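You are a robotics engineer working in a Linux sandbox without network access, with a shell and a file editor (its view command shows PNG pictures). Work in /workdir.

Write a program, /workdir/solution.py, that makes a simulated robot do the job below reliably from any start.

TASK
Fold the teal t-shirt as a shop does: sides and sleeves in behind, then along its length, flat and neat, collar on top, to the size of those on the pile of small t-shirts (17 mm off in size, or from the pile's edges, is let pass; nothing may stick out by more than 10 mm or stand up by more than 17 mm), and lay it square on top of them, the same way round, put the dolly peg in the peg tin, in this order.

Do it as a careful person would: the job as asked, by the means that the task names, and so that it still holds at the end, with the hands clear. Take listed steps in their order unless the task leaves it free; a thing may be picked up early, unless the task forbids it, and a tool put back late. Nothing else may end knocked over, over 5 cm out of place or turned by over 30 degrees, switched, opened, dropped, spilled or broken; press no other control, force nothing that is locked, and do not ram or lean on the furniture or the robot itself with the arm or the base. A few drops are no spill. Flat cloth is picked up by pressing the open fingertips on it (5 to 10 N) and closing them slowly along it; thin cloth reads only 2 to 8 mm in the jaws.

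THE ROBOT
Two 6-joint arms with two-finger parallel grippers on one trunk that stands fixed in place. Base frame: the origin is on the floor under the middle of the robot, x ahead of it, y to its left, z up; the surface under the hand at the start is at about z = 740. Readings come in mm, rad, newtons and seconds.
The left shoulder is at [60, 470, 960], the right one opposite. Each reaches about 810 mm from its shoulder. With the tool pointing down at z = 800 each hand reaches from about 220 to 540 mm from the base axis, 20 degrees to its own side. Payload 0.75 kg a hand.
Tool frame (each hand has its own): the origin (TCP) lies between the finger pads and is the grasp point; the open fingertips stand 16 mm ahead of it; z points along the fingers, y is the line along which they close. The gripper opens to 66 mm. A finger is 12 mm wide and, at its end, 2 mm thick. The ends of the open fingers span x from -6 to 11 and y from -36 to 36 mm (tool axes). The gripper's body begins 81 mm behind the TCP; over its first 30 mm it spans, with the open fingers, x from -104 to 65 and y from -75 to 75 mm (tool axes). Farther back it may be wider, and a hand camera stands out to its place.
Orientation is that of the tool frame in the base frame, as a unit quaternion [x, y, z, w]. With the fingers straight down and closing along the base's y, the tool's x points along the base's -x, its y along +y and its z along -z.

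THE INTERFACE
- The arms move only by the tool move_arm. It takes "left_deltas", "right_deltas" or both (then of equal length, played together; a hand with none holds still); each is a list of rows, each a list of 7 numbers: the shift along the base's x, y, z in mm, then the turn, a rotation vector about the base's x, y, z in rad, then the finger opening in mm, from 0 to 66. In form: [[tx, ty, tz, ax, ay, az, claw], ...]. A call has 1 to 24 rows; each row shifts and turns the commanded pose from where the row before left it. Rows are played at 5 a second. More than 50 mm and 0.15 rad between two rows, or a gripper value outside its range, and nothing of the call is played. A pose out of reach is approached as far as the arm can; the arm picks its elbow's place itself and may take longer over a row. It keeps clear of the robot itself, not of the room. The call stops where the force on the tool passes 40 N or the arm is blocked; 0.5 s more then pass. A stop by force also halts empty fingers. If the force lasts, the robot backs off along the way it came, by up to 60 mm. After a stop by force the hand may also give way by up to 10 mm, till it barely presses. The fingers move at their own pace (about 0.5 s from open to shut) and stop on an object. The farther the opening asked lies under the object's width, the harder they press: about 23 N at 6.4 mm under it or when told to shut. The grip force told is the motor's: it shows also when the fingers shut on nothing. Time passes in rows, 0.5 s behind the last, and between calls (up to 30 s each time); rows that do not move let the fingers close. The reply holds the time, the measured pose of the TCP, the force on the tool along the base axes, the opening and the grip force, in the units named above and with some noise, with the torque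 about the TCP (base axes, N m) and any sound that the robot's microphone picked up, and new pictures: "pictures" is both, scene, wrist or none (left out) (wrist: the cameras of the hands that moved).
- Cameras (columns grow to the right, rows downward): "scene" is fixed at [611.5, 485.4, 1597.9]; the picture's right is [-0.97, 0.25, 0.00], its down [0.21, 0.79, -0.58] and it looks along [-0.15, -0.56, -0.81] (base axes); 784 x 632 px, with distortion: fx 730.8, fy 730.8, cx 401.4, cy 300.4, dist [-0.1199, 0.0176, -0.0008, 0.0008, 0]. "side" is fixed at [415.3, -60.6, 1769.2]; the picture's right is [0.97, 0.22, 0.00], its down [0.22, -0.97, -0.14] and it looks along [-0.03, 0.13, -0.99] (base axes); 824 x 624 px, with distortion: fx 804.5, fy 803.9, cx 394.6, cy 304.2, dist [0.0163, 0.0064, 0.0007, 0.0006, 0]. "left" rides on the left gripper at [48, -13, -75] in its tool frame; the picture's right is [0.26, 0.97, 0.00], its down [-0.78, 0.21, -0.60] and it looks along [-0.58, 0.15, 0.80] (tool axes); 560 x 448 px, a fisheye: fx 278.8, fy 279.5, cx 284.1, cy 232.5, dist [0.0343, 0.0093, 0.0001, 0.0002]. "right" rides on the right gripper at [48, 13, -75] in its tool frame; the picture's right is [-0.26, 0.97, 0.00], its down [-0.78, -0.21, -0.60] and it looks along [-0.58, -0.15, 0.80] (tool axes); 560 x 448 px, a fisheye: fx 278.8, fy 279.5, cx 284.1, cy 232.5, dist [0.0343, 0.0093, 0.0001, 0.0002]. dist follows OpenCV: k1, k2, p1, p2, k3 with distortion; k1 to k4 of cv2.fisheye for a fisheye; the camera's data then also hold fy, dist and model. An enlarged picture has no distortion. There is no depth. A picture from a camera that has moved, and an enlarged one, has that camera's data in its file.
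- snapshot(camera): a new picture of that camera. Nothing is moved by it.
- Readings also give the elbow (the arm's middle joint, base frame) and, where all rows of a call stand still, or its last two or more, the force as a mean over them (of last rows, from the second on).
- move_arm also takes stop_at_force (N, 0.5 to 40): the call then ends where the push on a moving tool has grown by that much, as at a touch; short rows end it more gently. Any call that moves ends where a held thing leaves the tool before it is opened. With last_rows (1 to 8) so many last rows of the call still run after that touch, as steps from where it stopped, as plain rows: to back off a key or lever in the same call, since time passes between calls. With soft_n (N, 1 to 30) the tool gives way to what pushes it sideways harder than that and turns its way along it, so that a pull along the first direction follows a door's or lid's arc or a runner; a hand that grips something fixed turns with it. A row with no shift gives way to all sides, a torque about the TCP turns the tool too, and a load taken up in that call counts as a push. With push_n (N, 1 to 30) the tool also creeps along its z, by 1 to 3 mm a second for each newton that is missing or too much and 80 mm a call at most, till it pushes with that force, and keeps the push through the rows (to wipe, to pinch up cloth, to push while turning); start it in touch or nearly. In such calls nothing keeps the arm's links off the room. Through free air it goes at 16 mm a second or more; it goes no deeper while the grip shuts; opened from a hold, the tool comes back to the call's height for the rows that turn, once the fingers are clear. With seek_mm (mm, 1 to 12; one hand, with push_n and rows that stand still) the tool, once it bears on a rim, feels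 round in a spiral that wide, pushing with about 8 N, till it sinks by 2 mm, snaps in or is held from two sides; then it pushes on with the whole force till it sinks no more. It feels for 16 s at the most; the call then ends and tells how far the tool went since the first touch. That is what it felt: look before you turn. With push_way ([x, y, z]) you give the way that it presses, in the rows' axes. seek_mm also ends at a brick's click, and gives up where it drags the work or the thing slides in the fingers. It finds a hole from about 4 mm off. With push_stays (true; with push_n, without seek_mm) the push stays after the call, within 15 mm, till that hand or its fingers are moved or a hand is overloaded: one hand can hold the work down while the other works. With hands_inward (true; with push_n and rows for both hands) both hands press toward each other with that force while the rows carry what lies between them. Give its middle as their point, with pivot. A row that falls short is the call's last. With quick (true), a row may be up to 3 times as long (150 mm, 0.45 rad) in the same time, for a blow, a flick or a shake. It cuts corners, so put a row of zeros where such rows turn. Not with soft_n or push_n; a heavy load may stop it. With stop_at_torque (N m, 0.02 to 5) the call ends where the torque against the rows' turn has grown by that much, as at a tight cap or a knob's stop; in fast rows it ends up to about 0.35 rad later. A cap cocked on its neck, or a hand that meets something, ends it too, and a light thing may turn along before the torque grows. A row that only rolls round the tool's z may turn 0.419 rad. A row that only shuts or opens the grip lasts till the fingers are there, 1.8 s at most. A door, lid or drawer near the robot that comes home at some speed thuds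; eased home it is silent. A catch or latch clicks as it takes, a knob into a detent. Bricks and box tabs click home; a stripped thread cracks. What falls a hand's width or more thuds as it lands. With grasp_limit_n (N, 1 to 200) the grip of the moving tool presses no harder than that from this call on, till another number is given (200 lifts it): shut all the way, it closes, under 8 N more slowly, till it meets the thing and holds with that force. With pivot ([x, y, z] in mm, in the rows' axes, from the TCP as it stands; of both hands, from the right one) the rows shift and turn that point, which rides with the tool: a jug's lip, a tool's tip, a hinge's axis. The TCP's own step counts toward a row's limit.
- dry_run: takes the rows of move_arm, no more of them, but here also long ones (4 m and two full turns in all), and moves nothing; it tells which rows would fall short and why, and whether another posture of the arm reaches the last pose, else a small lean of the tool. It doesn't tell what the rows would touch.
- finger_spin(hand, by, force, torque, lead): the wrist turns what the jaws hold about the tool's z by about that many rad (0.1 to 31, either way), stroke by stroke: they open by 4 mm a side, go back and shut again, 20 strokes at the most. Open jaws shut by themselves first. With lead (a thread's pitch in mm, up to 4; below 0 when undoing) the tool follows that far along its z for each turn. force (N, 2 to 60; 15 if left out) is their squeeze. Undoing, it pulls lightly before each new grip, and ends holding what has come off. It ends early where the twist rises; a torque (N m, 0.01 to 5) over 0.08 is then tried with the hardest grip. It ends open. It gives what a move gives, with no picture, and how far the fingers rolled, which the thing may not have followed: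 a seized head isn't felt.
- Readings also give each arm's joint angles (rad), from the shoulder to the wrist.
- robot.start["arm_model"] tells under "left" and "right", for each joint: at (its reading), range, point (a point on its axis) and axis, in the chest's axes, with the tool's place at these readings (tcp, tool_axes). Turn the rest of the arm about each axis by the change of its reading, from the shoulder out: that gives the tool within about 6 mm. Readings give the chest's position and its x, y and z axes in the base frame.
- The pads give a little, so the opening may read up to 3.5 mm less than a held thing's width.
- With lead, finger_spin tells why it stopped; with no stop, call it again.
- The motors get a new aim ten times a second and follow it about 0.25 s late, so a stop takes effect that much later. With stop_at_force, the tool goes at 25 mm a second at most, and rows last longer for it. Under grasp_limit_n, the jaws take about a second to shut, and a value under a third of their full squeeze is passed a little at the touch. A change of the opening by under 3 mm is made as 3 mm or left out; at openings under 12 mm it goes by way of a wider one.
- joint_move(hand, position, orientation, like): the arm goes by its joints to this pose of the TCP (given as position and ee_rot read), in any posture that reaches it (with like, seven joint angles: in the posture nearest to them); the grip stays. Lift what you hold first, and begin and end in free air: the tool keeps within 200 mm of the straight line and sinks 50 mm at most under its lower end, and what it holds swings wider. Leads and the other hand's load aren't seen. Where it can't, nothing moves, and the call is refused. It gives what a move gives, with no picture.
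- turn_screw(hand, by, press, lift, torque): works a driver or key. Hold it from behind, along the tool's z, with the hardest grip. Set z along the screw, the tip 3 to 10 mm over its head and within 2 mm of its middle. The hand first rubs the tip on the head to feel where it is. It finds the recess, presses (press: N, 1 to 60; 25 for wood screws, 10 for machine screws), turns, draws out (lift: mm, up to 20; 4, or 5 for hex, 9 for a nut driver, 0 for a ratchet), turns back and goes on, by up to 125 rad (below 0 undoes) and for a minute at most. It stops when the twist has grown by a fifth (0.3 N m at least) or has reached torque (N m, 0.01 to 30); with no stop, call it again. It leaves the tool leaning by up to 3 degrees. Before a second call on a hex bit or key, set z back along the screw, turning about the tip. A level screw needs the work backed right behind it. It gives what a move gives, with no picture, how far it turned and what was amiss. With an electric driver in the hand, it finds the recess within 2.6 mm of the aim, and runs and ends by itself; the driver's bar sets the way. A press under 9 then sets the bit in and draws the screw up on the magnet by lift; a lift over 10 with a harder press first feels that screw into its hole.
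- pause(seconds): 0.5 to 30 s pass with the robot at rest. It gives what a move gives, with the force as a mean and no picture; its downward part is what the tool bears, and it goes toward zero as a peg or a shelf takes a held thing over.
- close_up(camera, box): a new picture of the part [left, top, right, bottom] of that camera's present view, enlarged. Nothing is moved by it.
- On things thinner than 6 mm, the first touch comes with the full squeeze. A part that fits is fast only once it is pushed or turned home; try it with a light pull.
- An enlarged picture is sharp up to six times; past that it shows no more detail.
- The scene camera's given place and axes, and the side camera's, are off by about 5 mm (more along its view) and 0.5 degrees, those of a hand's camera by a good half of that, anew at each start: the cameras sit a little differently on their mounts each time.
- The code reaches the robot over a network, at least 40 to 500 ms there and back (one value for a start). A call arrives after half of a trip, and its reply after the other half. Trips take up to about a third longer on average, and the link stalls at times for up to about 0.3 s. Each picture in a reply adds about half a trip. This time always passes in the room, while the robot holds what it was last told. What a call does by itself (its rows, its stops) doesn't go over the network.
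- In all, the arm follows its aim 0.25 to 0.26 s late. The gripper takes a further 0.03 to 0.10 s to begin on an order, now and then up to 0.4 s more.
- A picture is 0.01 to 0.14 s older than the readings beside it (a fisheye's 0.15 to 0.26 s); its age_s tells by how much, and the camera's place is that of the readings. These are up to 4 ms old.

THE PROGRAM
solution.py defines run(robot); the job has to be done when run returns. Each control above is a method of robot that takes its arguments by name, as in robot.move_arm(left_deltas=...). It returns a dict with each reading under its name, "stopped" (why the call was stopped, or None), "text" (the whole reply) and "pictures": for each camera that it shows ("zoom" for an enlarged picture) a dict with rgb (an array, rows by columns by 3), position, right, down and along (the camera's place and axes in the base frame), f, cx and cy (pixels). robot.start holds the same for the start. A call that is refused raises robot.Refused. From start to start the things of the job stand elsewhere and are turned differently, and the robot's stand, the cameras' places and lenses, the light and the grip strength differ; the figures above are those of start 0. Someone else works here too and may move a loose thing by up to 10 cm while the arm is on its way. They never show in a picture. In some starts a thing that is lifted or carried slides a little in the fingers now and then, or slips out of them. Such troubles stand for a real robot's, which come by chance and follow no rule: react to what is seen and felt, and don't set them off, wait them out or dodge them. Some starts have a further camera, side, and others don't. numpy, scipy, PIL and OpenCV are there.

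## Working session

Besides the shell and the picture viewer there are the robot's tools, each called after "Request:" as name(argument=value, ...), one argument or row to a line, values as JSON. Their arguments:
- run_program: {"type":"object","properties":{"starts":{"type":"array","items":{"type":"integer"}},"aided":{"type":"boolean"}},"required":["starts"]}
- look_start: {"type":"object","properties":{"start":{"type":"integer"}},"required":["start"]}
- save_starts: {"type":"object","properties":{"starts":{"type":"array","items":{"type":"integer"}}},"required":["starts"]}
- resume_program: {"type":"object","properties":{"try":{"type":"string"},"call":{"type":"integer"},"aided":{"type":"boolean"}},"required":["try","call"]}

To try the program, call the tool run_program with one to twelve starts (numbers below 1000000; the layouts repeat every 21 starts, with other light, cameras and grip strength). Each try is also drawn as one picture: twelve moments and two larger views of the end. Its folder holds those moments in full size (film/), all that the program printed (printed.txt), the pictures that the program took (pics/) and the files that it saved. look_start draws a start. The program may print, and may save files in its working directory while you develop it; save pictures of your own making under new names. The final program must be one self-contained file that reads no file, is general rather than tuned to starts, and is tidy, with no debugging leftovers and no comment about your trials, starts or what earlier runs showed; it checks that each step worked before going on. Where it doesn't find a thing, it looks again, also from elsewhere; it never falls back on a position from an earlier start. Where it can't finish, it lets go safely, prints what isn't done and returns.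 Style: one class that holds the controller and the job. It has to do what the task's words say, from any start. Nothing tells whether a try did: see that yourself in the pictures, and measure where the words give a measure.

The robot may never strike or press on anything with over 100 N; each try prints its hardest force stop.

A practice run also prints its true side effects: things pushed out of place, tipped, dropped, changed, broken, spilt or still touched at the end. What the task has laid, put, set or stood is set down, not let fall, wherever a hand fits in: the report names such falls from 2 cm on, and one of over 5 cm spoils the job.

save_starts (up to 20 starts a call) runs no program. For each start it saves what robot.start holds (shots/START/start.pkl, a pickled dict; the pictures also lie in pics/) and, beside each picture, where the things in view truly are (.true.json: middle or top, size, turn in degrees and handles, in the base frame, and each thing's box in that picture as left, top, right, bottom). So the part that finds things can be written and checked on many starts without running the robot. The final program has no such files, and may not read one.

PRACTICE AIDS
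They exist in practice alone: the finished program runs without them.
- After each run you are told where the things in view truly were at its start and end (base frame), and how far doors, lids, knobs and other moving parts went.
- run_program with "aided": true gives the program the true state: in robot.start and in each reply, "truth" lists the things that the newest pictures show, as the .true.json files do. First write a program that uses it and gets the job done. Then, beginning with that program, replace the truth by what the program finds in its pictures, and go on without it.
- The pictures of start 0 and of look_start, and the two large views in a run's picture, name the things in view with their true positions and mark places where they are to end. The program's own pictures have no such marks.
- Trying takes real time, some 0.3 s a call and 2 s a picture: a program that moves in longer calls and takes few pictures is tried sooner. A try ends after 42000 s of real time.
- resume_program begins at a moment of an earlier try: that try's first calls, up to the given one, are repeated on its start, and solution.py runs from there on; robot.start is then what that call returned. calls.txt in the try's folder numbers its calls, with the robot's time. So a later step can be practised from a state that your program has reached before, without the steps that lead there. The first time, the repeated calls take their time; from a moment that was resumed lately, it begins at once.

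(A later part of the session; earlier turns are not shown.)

```bash
cd /workdir && cat src/b_vision.py src/b_wshirt.py
```

```text
def project(view, points):
    """Pixels of points in a view; far outside the picture where the camera cannot see them."""
    p = (points - view.position) @ view.axes
    r = np.hypot(p[..., 0], p[..., 1]) + 1e-9
    k = view.dist
    if view.fisheye:
        t = np.arctan2(r, p[..., 2])
        flat = p[..., :2] * (t * (1 + t * t * (k[0] + t * t * (k[1] + t * t * (k[2] + t * t * k[3])))) / r)[..., None]
        hidden = t > 2.0
    else:
        flat = p[..., :2] / np.maximum(p[..., 2:], 1e-3)
        x, y = flat[..., 0], flat[..., 1]
        s = np.minimum(x * x + y * y, 2.0)
        flat = flat * (1 + s * (k[0] + s * (k[1] + s * k[4])))[..., None] + np.stack(
            [2 * k[2] * x * y + k[3] * (s + 2 * x * x), k[2] * (s + 2 * y * y) + 2 * k[3] * x * y], -1)
        hidden = s > 1.5
    return np.where(hidden[..., None], -1e4, flat * view.focal + view.centre)


def ground(view, pixels, z):
    """Where the rays through some pixels meet the height z."""
    m = (np.asarray(pixels, float).reshape(-1, 1, 2) - view.centre) / view.focal
    undo = cv2.fisheye.undistortPoints if view.fisheye else cv2.undistortPoints
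    rays = np.c_[undo(m, np.eye(3), view.dist)[:, 0], np.ones(len(m))] @ view.axes.T
    return (view.position + rays * ((z - view.position[2]) / np.minimum(rays[:, 2], -1e-3))[:, None])[:, :2]


def from_above(view, image, z, grid=GRID):
    """An image of a view, drawn on the grid at the height z."""
    uv = project(view, np.dstack([grid, np.full(grid.shape[:2], z)])).astype(np.float32)
    return cv2.remap(image.astype(np.float32), uv[..., 0], uv[..., 1], cv2.INTER_LINEAR)


def cells(points):
    """Grid (column, row) of table points."""
    return ((np.asarray(points)[..., :2] - GRID[0, 0]) / CELL)[..., ::-1]


def sample(image, points):
    at = np.moveaxis(cells(points)[..., ::-1], -1, 0)
    return ndimage.map_coordinates(np.asarray(image, np.float32), at, order=1, mode="nearest")


def draw(polygon):
    mask = np.zeros(GRID.shape[:2], np.uint8)
    return cv2.fillPoly(mask, [np.int32(cells(polygon) * 16)], 1, shift=4) > 0


def depth_in(mask):
    """Distance to the mask's border, positive inside."""
    inside, outside = (cv2.distanceTransform(np.uint8(m), cv2.DIST_L2, 5) for m in (mask, ~mask))
    return CELL * np.where(mask, inside - 0.5, 0.5 - outside)


def largest(mask):
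    count, labels, stats, _ = cv2.connectedComponentsWithStats(np.uint8(mask), connectivity=4)
    return labels == 1 + stats[1:, cv2.CC_STAT_AREA].argmax() if count > 1 else mask


def outline(mask):
    """The border of a mask as table points, counterclockwise, one for each cell's length."""
    line = max(cv2.findContours(np.uint8(mask), cv2.RETR_EXTERNAL, cv2.CHAIN_APPROX_NONE)[0], key=len)[:, 0]
    line = ndimage.gaussian_filter1d(line[:, ::-1] * CELL + GRID[0, 0], 1.0, axis=0, mode="wrap")
    line = line if cv2.contourArea(np.float32(line), True) > 0 else line[::-1]
    run = np.r_[0, np.cumsum(norm(np.diff(line, axis=0)))]
    return np.stack([np.interp(np.arange(0, run[-1], CELL), run, c) for c in line.T], -1)


def border(polygon):
    ends = zip(polygon, np.roll(polygon, -1, axis=0))
    return np.vstack([np.linspace(a, b, int(norm(b - a) / 6), endpoint=False) for a, b in ends])


def settle(depth, points, at):
    """The place near at where the points lie best on a mask's border, given the depth in that mask."""
    return least_squares(lambda at: sample(depth, place(points, at)), at, loss="soft_l1", f_scale=2,
                         x_scale=(1, 1, 0.01), max_nfev=60).x


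def colour_masks(rgb, white):
    """Which pixels show what, by their colour against the table's."""
    light = cv2.GaussianBlur(rgb, (0, 0), 0.7).astype(np.float32) / np.float32(white)
    hue, sat, val = cv2.split(cv2.cvtColor(light, cv2.COLOR_RGB2HSV))
    level = np.percentile(val, 97)
    return Bag(
        teal=(hue > 150) & (hue < 215) & (sat > 0.27) & (val > 0.04 * level),
        tin=((hue < 14) | (hue > 340)) & (sat > 0.42) & (val > 0.1 * level),
        pile=(hue > 14) & (hue < 34) & (sat > 0.45) & (val > 0.25 * level),
        peg=(hue > 22) & (hue < 52) & (sat > 0.2) & (val > 0.3 * level),
        duck=(hue > 38) & (hue < 75) & (sat > 0.35) & (val > 0.25 * level),
        table=(sat < 0.16) & (val > 0.62 * level),
        dark=(sat < 0.45) & (val < 0.3 * level), val=val / level)


def mirrored(half):
    """A whole outline from its left half."""
    half = np.array(half, float)
    return np.vstack([half, half[::-1] * vec(1, -1)])


def rounded_box(length, width, radius, heights):
    ring = [vec(length / 2 - radius, width / 2 - radius) * np.sign(way(a)) + radius * way(a)
            for a in np.arange(0.01, 6.28, np.pi / 8)]
    return np.array([[*p, TABLE + z] for z in heights for p in ring])


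# The solid things: points on their skin (long side along x), and the height of their middle.
PILE_TOP = TABLE + 62
FOLDED = mirrored([(97, 0), (101, 32), (108, 50), (89, 89), (-10, 89), (-98, 83), (-106, 72), (-109, 0)])
NECKLINE = vec(100, 0) - vec(57, 55) * way(np.linspace(-1.1, 1.1, 15))
THINGS = {
    "tin": Bag(skin=np.vstack([rounded_box(149, 99, 19, (6, 49)), rounded_box(140, 90, 15, (1,))]), z=TABLE + 25),
    "peg": Bag(skin=np.vstack([rounded_box(107, 15, 6, (7,)), rounded_box(100, 8, 3, (1, 14))]), z=TABLE + 7),
    "pile": Bag(skin=np.array([[*p, z] for p in FOLDED for z in (PILE_TOP - 11, PILE_TOP - 4)]), z=PILE_TOP - 8)}
SPOKES = np.array([way(a) for a in np.arange(6) * np.pi / 6])


def extent(pixels):
    """Middle and half width of a blob along each spoke."""
    along = pixels @ SPOKES.T
    return np.array([along.max(0) + along.min(0), along.max(0) - along.min(0)]) / 2


def sightings(view, name):
    """The blobs of a view that could be the thing, each with its rough place and whether it is wholly seen."""
    thing, found = THINGS[name], []
    count, labels, stats, _ = cv2.connectedComponentsWithStats(np.uint8(getattr(view.masks, name)))
    for label in 1 + np.flatnonzero(stats[1:, cv2.CC_STAT_AREA] > 40):
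        blob = np.uint8(labels == label)
        ring = cv2.dilate(blob, np.ones((7, 7))) > blob
        hull = cv2.convexHull(cv2.findNonZero(blob))[:, 0].astype(float)
        spots = ground(view, hull, thing.z)
        if spots[:, 0].min() < 120 or abs(spots).max() > 960 or blob.sum() < 0.45 * cv2.contourArea(np.float32(hull)):
            continue
        centre = vec(*cv2.minAreaRect(np.float32(spots))[0])
        seen = extent(hull) + [[0], [0.5]]
        turns = np.arange(0, 2 * np.pi if name == "pile" else np.pi, 0.05)
        misfit = [abs(extent(project(view, place(thing.skin, vec(*centre, a))))[1] - seen[1]).mean() for a in turns]
        whole = view.free[ring].all() and view.masks.dark[ring].mean() < 0.3
        if min(misfit) < 1 + (0.13 if whole or name == "peg" else 0.3) * seen[1].mean():
            found.append(Bag(view=view, seen=seen, whole=whole, at=vec(*centre, turns[np.argmin(misfit)])))
    return found


def sighting_error(sighting, name, at):
    model = extent(project(sighting.view, place(THINGS[name].skin, at)))
    return ((model - sighting.seen) * [[0.6], [0.25]]).ravel()


def agreeing(found, within):
    """The biggest group of sightings that tell the same place."""
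    groups = [[b for b in found if norm(a.at[:2] - b.at[:2]) < within] for a in found]
    return max(groups, key=lambda g: len({id(s.view) for s in g}), default=[])


def sharpness(view):
    """How well a view shows each cell of the table: better from near and from straight above."""
    ray = np.dstack([GRID, np.full(GRID.shape[:2], TABLE)]) - view.position
    return ray[..., 2] ** 2 / (ray * ray).sum(-1) ** 2


def table_room(views, used):
    """Each cell's distance from the table's edges: long straight steps in brightness around the used cells."""
    inside = GRID[used].mean(0)
    slope, total = 0, 1e-12
    for view in views:
        m = view.masks
        plain = view.free & (cv2.dilate(np.uint8(m.teal | m.tin | m.duck), np.ones((5, 5))) == 0)
        weight = cv2.erode(np.uint8(from_above(view, plain, TABLE) > 0.99), np.ones((9, 9))) * sharpness(view)
        shade = cv2.GaussianBlur(np.log(from_above(view, m.val, TABLE) + 0.15), (0, 0), 1.5)
        slope = slope + np.dstack(np.gradient(shade)) * weight[..., None]
        total = total + weight
    slope = slope / total[..., None]
    steep = (norm(slope) > 0.006) & (GRID[..., 0] > 200)
    points, slope = GRID[steep] - inside, slope[steep]

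    def edge(angle):
        square = -slope @ way(angle) > 0.9 * norm(slope)
        reach = np.int32(np.clip(points[square] @ way(angle) / CELL, 0, 599))
        length = CELL * np.bincount(reach, np.minimum(norm(slope[square]) / 0.015, 1), 600)
        length[:int(((GRID[used] - inside) @ way(angle)).max() / CELL) - 10] = 0
        strong = np.flatnonzero(length > max(260, 0.5 * length.max()))
        return length.max(), (strong[0] + length[strong[0]:strong[0] + 8].argmax()) * CELL if len(strong) else 2000

    skew = max(np.radians(np.arange(-60, 60, 0.7)), key=lambda a: edge(a + np.pi)[0] + edge(a + np.pi / 2)[0])
    rooms = [edge(skew + a)[1] - (GRID - inside) @ way(skew + a) for a in np.arange(4) * np.pi / 2]
    return np.minimum(np.min(rooms, axis=0), GRID[..., 0] - 200)


def cloth_map(views, z=TABLE + 4):
    """The shirt from above: the cells that every view which sees them shows as cloth."""
    cloth, seen = np.ones(GRID.shape[:2], np.float32), np.zeros(GRID.shape[:2], bool)
    duck = np.zeros(GRID.shape[:2], np.float32)
    for view in views:
        m = view.masks
        teal = m.teal & view.free
        whole = ndimage.binary_fill_holes(teal)
        count, labels = cv2.connectedComponents(np.uint8(m.duck & view.free))
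        for label in np.unique(labels[cv2.dilate(np.uint8(teal), np.ones((5, 5))) > 0])[1:]:
            blob = np.uint8(labels == label)
            if teal[cv2.dilate(blob, np.ones((7, 7))) > cv2.dilate(blob, np.ones((3, 3)))].mean() > 0.4:
                whole |= cv2.dilate(blob, np.ones((3, 3))) > 0
        whole = ndimage.binary_fill_holes(whole)
        sees = from_above(view, view.free & (whole | ~m.dark), z) > 0.99
        cloth = np.where(sees, np.minimum(cloth, from_above(view, cv2.GaussianBlur(np.float32(whole), (0, 0), 0.6), z)), cloth)
        duck = np.maximum(duck, from_above(view, m.duck & whole, z))
        seen |= sees
    mask = largest(cv2.morphologyEx(np.uint8(seen & (cloth > 0.5)), cv2.MORPH_OPEN, np.ones((3, 3))) > 0)
    area = mask.sum() * CELL ** 2
    if area < 6000:
        return None
    mask = ndimage.binary_fill_holes(mask)
    rim = cv2.dilate(np.uint8(mask), np.ones((5, 5))) > mask
    return Bag(mask=mask, area=area, centre=GRID[mask].mean(0), outline=outline(mask), depth=depth_in(mask),
               duck=GRID[mask & (duck > 0.5)], hidden=1 - seen[rim].mean(), views=views)


# The shirt in its own frame: the origin in the middle of the hem, x toward the collar.
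HALF_WIDTH, LENGTH, HALF_FOLDED = 156.0, 428.0, 91.0
SIDE_OUT = [(0, 0), (0, HALF_WIDTH), (245, HALF_WIDTH), (226, 182), (298, 234), (385, 135), (LENGTH, 48), (LENGTH - 9, 0)]
SIDE_IN = [(0, 0), (0, HALF_FOLDED), (406, HALF_FOLDED), (LENGTH, 48), (LENGTH - 9, 0)]
SHIRT, STRIP = mirrored(SIDE_OUT), mirrored(SIDE_IN)
HALF_DONE = np.vstack([SIDE_IN, SHIRT[len(SIDE_OUT):]])


def corners(cloth, radius=28):
    """The outline's convex corners, each with the way it points and how sharp it is (0 straight, 0.5 square)."""
    disc = np.array([r * way(a) for r in np.linspace(0.3, 1, 4) * radius for a in np.arange(24) * np.pi / 12])
    covered = sample(cloth.mask, cloth.outline[:, None] + disc)
    sharp = 1 - 2 * covered.mean(1)
    peaks = np.flatnonzero((sharp == ndimage.maximum_filter1d(sharp, 21, mode="wrap")) & (sharp > 0.12))
    return [Bag(index=i, point=cloth.outline[i], out=-unit(covered[i] @ disc), sharp=sharp[i]) for i in peaks]


def edges(cloth):
    """The stretches of the outline from corner to corner, counterclockwise, the most like the hem first."""
    found = []
    for first, second in permutations(corners(cloth), 2):
        span = second.point - first.point
        line = np.roll(cloth.outline, -first.index, axis=0) - first.point
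        end = (second.index - first.index) % len(line)
        bulge = abs(line[:end] @ left_of(unit(span))).max()
        steps = np.array([20, 45, 70])
        sides = np.vstack([line[-steps], line[(end + steps) % len(line)] - span])
        slants = wrap(bearing(sides) - bearing(span) - np.pi / 2)
        doubt = ((norm(span) - 303) / 28) ** 2 + (bulge / 24) ** 2 + np.log1p((slants / 0.45) ** 2).sum() / 1.5
        found.append(Bag(ends=(first, second), length=norm(span), bulge=bulge, doubt=doubt,
                         frame=vec(*(first.point + span / 2), bearing(span) + np.pi / 2)))
    return sorted(found, key=lambda edge: edge.doubt)


def lie(cloth, shape, at):
    """How the cloth lies against a shape: the shape's place, their overlap, and the cloth's bounds in that frame."""
    at = settle(cloth.depth, border(shape), at)
    mask, local = draw(place(shape, at)), unplace(cloth.outline, at)
    return Bag(at=at, overlap=(mask & cloth.mask).sum() / (mask | cloth.mask).sum(), low=local.min(0), high=local.max(0))


# The pile is pushed with the open fingertips, on its folded end or a long side, along an arc that an axle
# ahead of its middle follows. A push: its way off the collar's, and where the fingertips are in that frame.
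PUSHES = [Bag(hand=hand, face=face, tip=vec(-behind, -45 * np.sign(curve) * tight), axle=30 if tight else 65, curve=curve)
          for hand in HANDS for face, behind in ((0, 118), (np.pi / 2, 99), (-np.pi / 2, 99))
          for curve in (0, 1 / 450, -1 / 450, 1 / 240, -1 / 240, 1 / 160, -1 / 160, 1 / 130, -1 / 130)
          for tight in [abs(curve) > 1 / 150]]
# How the pushing hand may lean, forward and sideways. Upright, it would touch a shirt that lies on the pile.
LEANS = [vec(forward, aside) for forward in (0.3, 0.15, 0.03) for aside in (0, 0.2, -0.2)]


def pushed(places, push, length):
    """Where the pile ends after a push of this length from each of the places."""
    start, bend = places[:, 2] + push.face, push.curve * length
    shift = push.axle * (way(start) - way(start + bend)) + length * np.sinc(bend / 2 / np.pi) * way(start + bend / 2)
    return places + np.c_[shift, np.full(len(places), bend)]


def pushing_tips(places, push, back=0.0):
    return place_all([push.tip - vec(back, 0)], places + vec(0, 0, push.face))[:, 0]


def push_pose(hand, tip, heading, loaded, bend):
    """A pose in reach with the fingertips at tip, side by side across a heading; or None."""
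    home = outward(hand, tip)
    for lean in LEANS[:3] if loaded else LEANS:
        aside = bearing(lean)
        pose = vec(*tip, home + wrap(heading - home) + aside, norm(lean), aside) + raised(28 * abs(lean[1]))
        if reachable(hand, pose, bend):
            return pose
    return None


@cache
def push_reach(loaded):
    """Where a hand can push, by distance from its shoulder and by heading off the arm's own."""
    return np.array([[push_pose("right", SHOULDER["right"] + vec(reach, 0, TABLE - 952), heading, loaded, 0.45) is not None
                      for heading in np.arange(0, 3.2, 0.07)] for reach in range(0, 720, 8)])


def plan_pushes(start, space, room, miss, loaded):
    """The cheapest pushes, each with its length, that bring the pile where miss is least.

    space and room tell each cell's distance from other things and from the table's edges.
    """
    rim = FOLDED[1::2] * 1.04
    free = np.float32(np.minimum(*(distance - min(least, sample(distance, place(rim, start)).min() - 8)
                                   for distance, least in ((room, -5), (space, 18)))))

    def possible(places, push):
        headings, tips = places[:, 2] + push.face, pushing_tips(places, push)
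        index = [norm(tips - SHOULDER[push.hand][:2]) / 8, abs(wrap(headings - outward(push.hand, tips))) / 0.07]
        return (ndimage.map_coordinates(push_reach(loaded), index, order=0) & (tips[:, 0] > 275 + 20 * np.cos(headings))
                & (sample(free, place_all(rim, places)).min(1) > 0) & (sample(space, pushing_tips(places, push, 25)) > 55))

    places, costs, plans, seen = start[None], np.zeros(1), [[]], []
    best = Bag(cost=miss(places)[0], plan=[])
    for _ in range(6):
        grown = [np.zeros((0, 7))]
        for number, push in enumerate(PUSHES):
            alive = np.flatnonzero(possible(places, push))
            setting = costs + 150 + 2 * np.maximum(norm(pushing_tips(places, push) - SHOULDER[push.hand][:2]) - 520, 0)
            for length in range(20, 281, 20):
                ends = pushed(places[alive], push, length)
                fine = possible(ends, push)
                alive = alive[fine]
                price = setting[alive] + length * (1 + 9000 * push.curve ** 2)
                grown.append(np.c_[ends[fine], price, alive, np.tile([number, length], (len(alive), 1))])
        grown = np.vstack(grown)
        totals = grown[:, 3] + miss(grown[:, :3])
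        grown = grown[np.argsort(totals)]
        cells_met = np.c_[grown[:, :2] / 25, wrap(grown[:, 2]) / 0.17].round() @ (1e4, 1e2, 1)
        firsts = np.sort(np.unique(cells_met, return_index=True)[1])
        ways = [plans[int(parent)] + [(PUSHES[int(number)], length)] for parent, number, length in grown[firsts, 4:]]
        if ways and totals.min() < best.cost:
            best = Bag(cost=totals.min(), plan=ways[0])
        kept = np.flatnonzero(~np.isin(cells_met[firsts], seen) & (grown[firsts, 3] + 170 < best.cost))[:1500]
        if not len(kept):
            break
        seen = np.r_[seen, cells_met[firsts[kept]]]
        places, costs, plans = grown[firsts[kept], :3], grown[firsts[kept], 3], [ways[i] for i in kept]
    return best.plan


def laying_miss(places, margin=0.0):
    """By how much both hands fall short of laying the folded shirt on the pile at each of these places."""
    miss = 200 * np.maximum(abs(wrap(places[:, 2] - np.pi)) - 1.1 + margin / 200, 0)
    for hand in HANDS:
        tips = place_all([(-115, -75 * SIDE[hand]), (80, -75 * SIDE[hand])], places)
        miss += np.maximum(norm(tips - SHOULDER[hand][:2]) - (745, 700) + margin, 0).sum(1)
        miss += np.maximum(280 + margin - tips[:, 1, 0], 0)
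    return miss
```

```bash
cd /workdir && cat src/c_control.py src/d_things.py
```

```text
# Poses of the right hand (the left one mirrors them): out of the way, and three that overlook the table.
REST = (300, -470, 1080, 0, 0, 0)
ACROSS = (460, -215, 1160, 0.8, 0.43, 2.0)
OVER = (378, -185, 1140, 0.5, 0.1, -1.45)
WIDE = (400, -556, 1210, 0.5, 0.25, 1.7)
# Close looks at the solid things: distance, and heading off the arm's own.
CLOSE_LOOKS = {"tin": ((230, 0.0),), "peg": ((200, 0.9), (110, 0.0)), "pile": ((340, 0.8), (340, 0.0))}
# Where they can be gripped (place in their own frame, the jaws' lie, a penalty), and what the jaws then read.
GRASPS = {"peg": [(0, 0, 2, 0, 0)],
          "tin": [(x, y, 28, 0, abs(x) / 150) for x in (-35, 0, 35) for y in (-49, 49)]
          + [(x, 0, 28, np.pi / 2, 0.4) for x in (-74, 74)]}
GRIPPED = {"peg": (8, 19), "tin": (0.6, 7)}
# Where the peg fits into the tin: how far beside its middle, and how much turned.
BERTHS = [(0, 0), (0, -0.3), (0, 0.3), (0, -0.6), (0, 0.6), (-18, 0), (18, 0)]
# The height from which the shirt hangs free.
HANG = 440.0
# Under this area the shirt is a heap; over so many cells of its print, it lies face up.
HEAP_AREA, DUCK_CELLS = 55000, 30
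# What must be clear for the folding, about the middle of the hem.
WORK_AREA = mirrored([(-70, 0), (-70, 250), (320, 270), (440, 150), (460, 0)])


class Unfinished(Exception):
    """A step of the job could not be done."""


class ShirtFolder:
    """The controller and the job."""

    def __init__(self, robot):
        self.robot, self.reply = robot, robot.start
        # What the calibration finds. A hand: six joint offsets, then the turn and shift of its camera.
        self.errors = {"left": np.zeros(12), "right": np.zeros(12), "scene": np.zeros(6), "side": np.zeros(6)}
        self.white, self.things, self.homes, self.arms = {}, {}, {}, {}
        self.room, self.cloth, self.bench = None, None, vec(300, 0, 0)
        self.last_held, self.loaded = np.zeros((2, 2)), False
        for hand in HANDS:
            self.arms[hand] = Bag(grip=66, floor=TABLE + 4)
            self.take_stock(hand, [np.zeros(6)])

    # ---- Readings

    def measured(self, hand):
        return vec(*self.reply[hand + "_position"]), Rotation.from_quat(self.reply[hand + "_ee_rot"]).as_matrix()

    def joints(self, hand):
        return arm_joints(hand, *self.measured(hand))

    def gap(self, hand):
        return self.reply[hand + "_finger_gap"]

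    def tip(self, hand):
        """Where the fingertips truly are."""
        tcp, axes = arm_chain(hand, self.joints(hand) + self.errors[hand][:6])[:2]
        return tcp + FINGERTIP * axes[:, 2]

    def actual(self, hand, like):
        """The pose that the hand is in, with the roll of the pose like."""
        axes = self.measured(hand)[1] @ turn(2, -like[5])
        tip = self.tip(hand)
        heading = like[3] + wrap(bearing(axes[:, 1]) - np.pi / 2 - like[3])
        return vec(*tip, heading, np.arctan2(axes[:2, 2] @ way(heading), -axes[2, 2]), like[5])

    # ---- Motion

    def between(self, hand, start, goal, share):
        """A pose on the way, leaning further where it would be out of reach."""
        pose = start + (goal - start) * share
        for extra in np.arange(0, 0.6, 0.04):
            leaning = pose + vec(0, 0, 0, 0, extra, 0)
            if share == 1 or reachable(hand, leaning, 0.3):
                return leaning
        return pose

    def aim(self, hand, pose):
        """The command that brings the hand to a pose, allowing for sag and friction."""
        arm = self.arms[hand]
        q = arm_joints(hand, *tool_frame(pose)) - self.errors[hand][:6]
        arm.going = np.clip(arm.going + (q - arm.q) / 0.004, -1, 1)
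        arm.q = q
        lead = q + joint_lag(hand, q, arm.going)
        lead[2] = max(lead[2], 0.16)
        return arm_chain(hand, lead)[:2]

    def move(self, plan, step=45.0, **options):
        """Play a plan: for each hand that moves, equally many stops, each a pose or (pose, opening).

        A pose of None stays where the hand is. Returns whether the whole plan was played.
        """
        stops = {hand: [s if isinstance(s, tuple) else (s, None) for s in plan[hand]] for hand in plan}
        rows = {hand: [] for hand in plan}
        for leg in zip(*stops.values()):
            start = {hand: self.arms[hand].pose for hand in plan}
            goal = {hand: start[hand] if pose is None else pose for hand, (pose, _) in zip(plan, leg)}
            grips = {hand: (self.arms[hand].grip, self.arms[hand].grip if grip is None else grip)
                     for hand, (_, grip) in zip(plan, leg)}
            count = max(max(norm((goal[h] - start[h])[:3]) / step, norm((goal[h] - start[h])[3:]) / 0.13) for h in plan)
            for share in np.linspace(0, 1, max(2, int(np.ceil(count)) + 1))[1:]:
                poses = {hand: self.between(hand, start[hand], goal[hand], share) for hand in plan}
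                shifts = {}
                for hand, pose in poses.items():
                    arm = self.arms[hand]
                    tcp, axes = self.aim(hand, pose)
                    shifts[hand] = np.r_[tcp - arm.command[0], Rotation.from_matrix(axes @ arm.command[1].T).as_rotvec()]
                    arm.command, arm.pose, arm.grip = (tcp, axes), pose, grips[hand][1]
                most = 2.95 if options.get("quick") else 1
                parts = max(1, *(int(np.ceil(max(norm(s[:3]) / 49.5, norm(s[3:]) / 0.149) / most)) for s in shifts.values()))
                for hand, shift in shifts.items():
                    rows[hand] += [Bag(row=[*map(float, shift / parts), float(self.arms[hand].grip)], pose=poses[hand])] * parts
        total = len(rows[next(iter(plan))])
        size = int(np.ceil(total / np.ceil(total / 24)))
        for first in range(0, total, size):
            batch = {hand + "_deltas": [r.row for r in rows[hand][first:first + size]] for hand in plan}
            self.reply = self.robot.move_arm(**batch, **options)
            if self.reply["stopped"] or "out of reach" in self.reply["text"]:
                for hand in plan:
                    self.take_stock(hand, [r.pose for r in rows[hand][first:first + size]])
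                return False
        return True

    def take_stock(self, hand, poses):
        """Guess the command from the readings, as after a move along these poses that was cut short."""
        arm = self.arms[hand]
        arm.pose = self.actual(hand, min(poses, key=lambda p: norm(p[:3] - self.tip(hand))))
        arm.q, arm.going, arm.doubt = self.joints(hand), np.zeros(6), 5.0
        arm.command = arm_chain(hand, arm.q + joint_lag(hand, arm.q, arm.going))[:2]

    def learn(self, hand):
        """In free air, how far the hand is off tells where its command truly is."""
        arm = self.arms[hand]
        share = arm.doubt / (arm.doubt + 1)
        (tcp, axes), (meant, meant_axes) = self.measured(hand), arm_chain(hand, arm.q)[:2]
        twist = Rotation.from_matrix(axes @ meant_axes.T) ** share
        arm.command = arm.command[0] + share * (tcp - meant), twist.as_matrix() @ arm.command[1]
        arm.doubt = share + 0.02

    # ---- Cameras

    def view(self, name, picture=None):
        """A picture with its camera's data and its colour masks."""
        if picture is None:
            picture = self.robot.snapshot(camera=name)["pictures"][name]
        u, _, v = np.linalg.svd(np.column_stack([picture["right"], picture["down"], picture["along"]]))
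        view = Bag(name=name, rgb=picture["rgb"], given=(vec(*picture["position"]), u @ v),
                   focal=vec(picture["f"], picture.get("fy", picture["f"])), centre=vec(picture["cx"], picture["cy"]),
                   fisheye=picture.get("model") == "fisheye", dist=vec(*picture.get("dist", [0] * 5)))
        free = np.zeros(view.rgb.shape[:2], np.uint8)
        free[2:-2, 2:-2] = 1
        if name in HANDS:
            tcp, axes = self.measured(name)
            view.q = self.joints(name)
            view.position, view.axes = view.given
            view.given = (view.position - tcp) @ axes, axes.T @ view.axes
            free &= cv2.circle(np.zeros_like(free), np.int32(view.centre).tolist(), 310, 1, -1)
            for side in (1, -1):
                finger = (FINGER + vec(0, self.gap(name) / 2, 0)) * vec(1, side, 1)
                edges = np.linspace(finger[:, None], finger[None], 6).reshape(-1, 3)
                cv2.fillConvexPoly(free, cv2.convexHull(np.int32(project(view, tcp + edges @ axes.T))), 0)
            free = cv2.erode(free, np.ones((7, 7)))
        self.orient(view, self.errors)
        for hand in set(HANDS) - {name}:
            middles, radii = arm_balls(hand, *self.measured(hand))
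            for pixel, size in zip(project(view, middles), 1.35 * radii / norm(middles - view.position)):
                cv2.circle(free, np.int32(pixel).tolist(), int(size * view.focal[0]), 0, -1)
        view.free = free > 0
        if name not in self.white:
            self.white[name] = self.table_colour(view)
        view.masks = colour_masks(view.rgb, self.white[name])
        if self.loaded:
            view.masks.pile |= view.masks.teal | view.masks.duck
        return view

    @staticmethod
    def table_colour(view):
        rgb = view.rgb[view.free].astype(float)
        high, low = rgb.max(1), rgb.min(1)
        pale = (high > 0.7 * np.percentile(high, 95)) & (high - low < 0.3 * high)
        return np.median(rgb[pale], axis=0)

    @staticmethod
    def orient(view, errors):
        """Set a view's true place and axes from the calibration."""
        error, (position, axes) = errors[view.name], view.given
        position, axes = position + error[-3:], axes @ cv2.Rodrigues(error[-6:-3].copy())[0]
        if view.name in HANDS:
            tcp, tool = arm_chain(view.name, view.q + error[:6])[:2]
            position, axes = tcp + tool @ position, tool @ axes
        view.position, view.axes = position, axes

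    def calibrate(self, views):
        """Find the errors of arms and cameras, and the solid things' places, from how all views agree."""
        found = {name: agreeing([s for view in views for s in sightings(view, name)], 70) for name in THINGS}
        rough = {name: max(group, key=lambda s: (s.whole, s.seen[1].mean())).at for name, group in found.items() if group}
        found = {name: [s for s in found[name] if s.whole] for name in rough}
        spread = np.r_[np.tile(np.r_[0.02, 0.025, 0.025, 0.045, 0.04, 0.045, [0.005] * 3, [2.0] * 3], 2),
                       np.tile(np.r_[[0.007] * 3, [4.0] * 3], 2)]

        def unpack(x):
            errors = dict(zip(self.errors, np.split(x[:36] * spread, (12, 24, 30))))
            return errors, dict(zip(found, x[36:].reshape(-1, 3) * vec(10, 10, 0.1)))

        def misfit(x):
            errors, places = unpack(x)
            for view in views:
                self.orient(view, errors)
            misses = [sighting_error(s, name, places[name]) for name in found for s in found[name]]
            return np.concatenate([x[:36], 0.05 * (x - start)[36:], *misses])

        start = np.concatenate([np.zeros(36), *(at / vec(10, 10, 0.1) for at in rough.values())])
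        fit = least_squares(misfit, start, loss="soft_l1", max_nfev=40, diff_step=1e-4)
        fit = least_squares(misfit, fit.x, loss="cauchy", f_scale=1.5, max_nfev=20, diff_step=1e-4)
        misfit(fit.x)
        self.errors, self.things = unpack(fit.x)

    # ---- Looking

    @staticmethod
    def own(hand, pose):
        """A pose of the right hand, mirrored for the left."""
        return vec(*pose) * (vec(1, -1, 1, -1, 1, -1) if hand == "left" else 1)

    def route(self, goals, grip, height=TABLE + 130):
        """A plan that takes empty hands over the things to these poses, one after the other if they would meet."""
        plan = {}
        for hand, goal in goals.items():
            up, over = self.arms[hand].pose.copy(), goal.copy()
            up[2], over[2] = max(up[2], height), max(over[2], height)
            plan[hand] = [up, (over, grip), goal]
        for first in (None, *HANDS):
            ways = {h: [self.between(h, plan[h][0], plan[h][1][0], np.clip(2 * t - (h != first), 0, 1) if first else t)
                        for t in np.linspace(0.1, 0.9, 9)] for h in plan}
            if len(plan) < 2 or min(clearance(dict(zip(ways, poses))) for poses in zip(*ways.values())) > 5:
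                break
        if first:
            plan = {h: [p[0], p[1], None, p[2]] if h == first else [p[0], None, p[1], p[2]] for h, p in plan.items()}
        return plan

    def travel(self, goals, grip=None):
        """Take empty hands to these poses, and the other hand out of their way. Returns whether they got there."""
        goals = dict(goals)
        for hand in HANDS:
            if hand not in goals and (self.arms[hand].pose[1] * SIDE[hand] < 400 or self.arms[hand].pose[2] < 1000):
                goals[hand] = self.own(hand, REST)
        for _ in range(2):
            if not goals or self.move(self.route(goals, grip)):
                for hand in goals:
                    self.learn(hand)
                return True
            for hand in goals:
                self.retreat(hand)
        return False

    def retreat(self, hand):
        """After a move that was cut short, bring an empty hand back to its rest by its joints."""
        if self.tip(hand)[2] < TABLE + 120:
            self.move({hand: [self.arms[hand].pose + raised(90)]})
        tcp, axes = tool_frame(self.own(hand, REST))
        with suppress(self.robot.Refused):
            self.reply = self.robot.joint_move(hand=hand, position=tcp.tolist(), like=self.robot.start[hand + "_joint angles"],
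                                               orientation=Rotation.from_matrix(axes).as_quat().tolist())
            self.take_stock(hand, [self.own(hand, REST)])

    def look_from(self, goals):
        self.travel(goals, 66)
        return [self.view(hand) for hand in goals]

    def look_at(self, hand, point, distance, aside=0.0):
        """A view of a point, with the fingers aimed at it from a distance; None if it is too far off."""
        heading = outward(hand, point) + aside
        for tilt in np.arange(0.1, 1.0, 0.05):
            pose = vec(*(point + distance * vec(*(-np.sin(tilt) * way(heading)), np.cos(tilt))), heading, tilt, 0)
            if reachable(hand, pose, 0.6):
                return self.look_from({hand: pose})[0]
        return None

    def survey(self):
        """Look the table over, calibrate, and find the table's edges and the things on it."""
        self.travel({}, 66)
        views = [self.view(name) for name in self.robot.start["pictures"] if name not in HANDS]
        for pose in (WIDE, ACROSS, OVER):
            views += self.look_from({hand: self.own(hand, pose) for hand in HANDS})
        self.calibrate(views)
        for hand, names in (("left", ("tin", "peg")), ("right", ("peg", "tin", "pile"))):
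            for name in names:
                if name in self.things:
                    point = vec(*self.things[name][:2], THINGS[name].z)
                    views += [self.look_at(hand, point, *how) for how in CLOSE_LOOKS[name]]
        views = [view for view in views if view]
        self.calibrate(views)
        cloth = cloth_map(views[:8])
        if cloth is None:
            raise Unfinished("the teal t-shirt is not in sight")
        self.cloth = cloth
        self.room = table_room(views, self.keep_out() < 0)
        for name in THINGS:
            if name not in self.things:
                self.locate(name)

    def nearer_hand(self, point):
        return min(HANDS, key=lambda hand: norm(point[:2] - SHOULDER[hand][:2]))

    def sight(self, name, views):
        """Take a thing's place from the views, if they show it. Returns whether they show all of it."""
        found = [s for view in views if view for s in sightings(view, name) if sample(self.room, s.at[None, :2])[0] > -20]
        if not found:
            return False
        best = max(found, key=lambda s: (s.whole, s.seen[1].mean()))
        at = best.at
        if best.whole:
            at = least_squares(lambda at: sighting_error(best, name, at), at, x_scale=(10, 10, 0.1)).x
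        before = self.things.get(name, at)[2]
        self.things[name] = vec(*at[:2], before + wrap(at[2] - before, np.pi))
        return best.whole

    def locate(self, name, hand=None):
        """Look at a thing from close by; where it is not where it was, search the table for it."""
        distance, searches = CLOSE_LOOKS[name][-1][0], [OVER, WIDE, ACROSS]
        for attempt in range(12):
            before = self.things.get(name)
            if before is not None:
                point = vec(*before[:2], THINGS[name].z)
                eye = hand if hand and attempt < 6 else self.nearer_hand(point)
                view = self.look_at(eye, point, distance + 30 * (attempt // 3), (0, 0.6, -0.6)[attempt % 3])
                if self.sight(name, [view]) and norm(self.things[name][:2] - before[:2]) < 35:
                    return self.things[name]
            if self.things.get(name) is before:
                self.sight(name, self.look_from({h: self.own(h, searches[attempt % 3]) for h in HANDS}))
        raise Unfinished(f"the {name} cannot be found")

    # ---- The tin and the peg

    def keep_out(self, without=None):
        """Distance of each cell from the other things on the table."""
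        taken = self.cloth.mask.copy() if self.cloth else np.zeros(GRID.shape[:2], bool)
        for name, at in self.things.items():
            if name != without:
                taken |= draw(cv2.convexHull(np.float32(place(THINGS[name].skin, at)[:, :2]))[:, 0])
        return -depth_in(taken)

    def free_places(self, name, room, toward, pull):
        """Places (x, y, turn) where the thing stands on the table, best first: with most room, and near a point."""
        spots = GRID[::10, ::10].reshape(-1, 2)
        spots = spots[np.min([norm(spots - SHOULDER[hand][:2]) for hand in HANDS], axis=0) < 800]
        room, skin = np.minimum(room, self.keep_out(name) - 35), THINGS[name].skin[:16, :2]
        places, scores = [], []
        for angle in np.arange(12) * np.pi / 12:
            points = spots[:, None] + place(skin, vec(0, 0, angle))
            stands = sample(self.room, points).min(1) > 10
            places.append(np.c_[spots, np.full(len(spots), angle)][stands])
            scores.append((np.minimum(sample(room, points).min(1), 60) - pull * norm(spots - toward))[stands])
        best = np.vstack(places)[np.argsort(-np.concatenate(scores))[:1500]]
        return [at + vec(0, 0, half) for at in best for half in (0, np.pi)]

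    def carrying(self, name, start, goals, hands=HANDS):
        """How one hand can take the thing at start and set it down level at the first goal that allows it."""
        grasps = []
        for hand in hands:
            for x, y, z, along, penalty in GRASPS[name]:
                for heading, skew, tilt in product(along + vec(0, np.pi), (0, -0.25, 0.25), np.arange(0, 0.85, 0.1)):
                    grasp = Bag(hand=hand, tip=vec(x, y, TABLE + z), heading=heading, tilt=tilt)
                    grasp.take = holding(grasp, start, skew)
                    if grasp.take is not None:
                        grasp.cost = penalty + tilt + 3 * abs(skew) + 0.3 * abs(grasp.take[3] - outward(hand, grasp.take))
                        grasps.append(grasp)
        grasps.sort(key=lambda grasp: grasp.cost)
        for goal in goals:
            for grasp in grasps:
                grasp.put, grasp.goal = holding(grasp, goal), goal
                if grasp.put is not None:
                    return grasp
        return None

    def carry(self, name, grasp, rise=0.0):
        """Take the thing and set it down rise above the table. Returns whether it was held all the way."""
        hand, (low, high) = grasp.hand, GRIPPED[name]
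        take, put = (pose + raised(self.arms[hand].floor - TABLE - 2) for pose in (grasp.take, grasp.put))
        self.travel({hand: take + raised(45)}, 36)
        if not (self.move({hand: [take, (None, 0)]}, step=15) and low < self.gap(hand) < high):
            self.let_go(hand, take[2])
            return False
        self.homes.setdefault(name, self.things[name])
        held = unplace(place(THINGS[name].skin, self.things[name])[:, :2], take[[0, 1, 3]])
        swept = np.vstack([place(held, pose[[0, 1, 3]]) for pose in np.linspace(take, put, 25)[1:]])
        lift = raised(14 if sample(self.keep_out(name), swept).min() > 5 else 70 if rise else 110)
        if not (self.move({hand: [take + lift, put + lift]}, step=35) and self.gap(hand) > low):
            self.things[name] = vec(*self.tip(hand)[:2], self.things[name][2] + self.arms[hand].pose[3] - take[3])
            self.let_go(hand, take[2] + rise)
            return False
        self.things[name] = grasp.goal
        self.let_go(hand, put[2] + rise)
        return True

    def let_go(self, hand, z):
        """Lower what the hand may still hold to the height z, open, and rise."""
        pose = self.arms[hand].pose.copy()
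        if self.gap(hand) > 0.7:
            pose[2] = z
            self.move({hand: [pose]}, step=12)
        self.move({hand: [(None, min(self.gap(hand) + 13, 40)), pose + raised(65)]}, step=25)

    def bring(self, name, goals, rise=0.0):
        """One try at bringing the thing to one of the goals; if no hand can, to where both hands reach it."""
        at = self.locate(name)
        grasp = self.carrying(name, at, goals)
        if grasp is None:
            relays = self.free_places(name, self.room, vec(370, 0), 0.25)[:300]
            grasp, rise = self.carrying(name, at, (relay for relay in relays if self.carrying(name, relay, goals[:20]))), 0.0
        if grasp is None:
            raise Unfinished(f"the {name} is out of reach")
        if grasp.hand != self.nearer_hand(at):
            grasp = self.carrying(name, self.locate(name, grasp.hand), [grasp.goal], [grasp.hand])
        return grasp is not None and self.carry(name, grasp, rise)

    def clear_away(self, name):
        """Set the thing aside if it lies where the shirt is to be folded."""
        away = -depth_in(draw(place(WORK_AREA, self.bench)) | self.way_to_pile())
        goals = self.free_places(name, np.minimum(away, 2 * self.room), vec(560, 400), 0.06)
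        goals = goals[next((i for i, at in enumerate(goals) if self.carrying(name, at, [at])), 0):][:300]
        enough = min(0, sample(away, place(THINGS[name].skin, goals[-1])).min()) - 12
        for _ in range(7):
            if sample(away, place(THINGS[name].skin, self.things[name])).min() > enough:
                return
            self.bring(name, goals)
            self.locate(name)
        raise Unfinished(f"the {name} could not be set aside")

    def way_to_pile(self):
        """The cells over which the heap and the pile travel to the bench."""
        ends = np.vstack([self.cloth.outline, place(FOLDED * 1.3, self.things["pile"]), place(STRIP, self.bench)])
        return draw(cv2.convexHull(np.float32(ends))[:, 0])

    def put_tin_back(self):
        """Bring the tin back to where it stood; a little nearer if that is at the end of the arm's reach."""
        if "tin" not in self.homes:
            return
        home = self.homes["tin"]
        toward = SHOULDER[self.nearer_hand(home)][:2] - home[:2]
        home = home + vec(*(unit(toward) * np.clip(norm(toward) - 675, 0, 20)), 0)
        for _ in range(7):
            at = self.locate("tin")
            if norm(at[:2] - home[:2]) < 20 and abs(wrap(at[2] - home[2])) < 0.3:
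                return
            self.bring("tin", [home + vec(0, 0, skew) for skew in (0, -0.2, 0.2)])
        raise Unfinished("the tin could not be put back")

    def peg_in_tin(self):
        """Whether the peg is seen on the tin's floor."""
        hand = self.nearer_hand(self.things["tin"])
        floor = draw(place(rounded_box(144, 94, 15, (0,)), self.locate("tin", hand)))
        view = self.view(hand)
        return (from_above(view, view.masks.peg & view.free, TABLE + 10)[floor] > 0.5).sum() * CELL ** 2 > 450

    def put_peg_in_tin(self):
        for _ in range(7):
            if self.peg_in_tin():
                return
            tin = self.things["tin"]
            self.bring("peg", [vec(*place(vec(0, aside), tin), tin[2] + skew + half) for aside, skew in BERTHS
                               for half in (0, np.pi)], 5)
        raise Unfinished("the peg is not in the tin")
```

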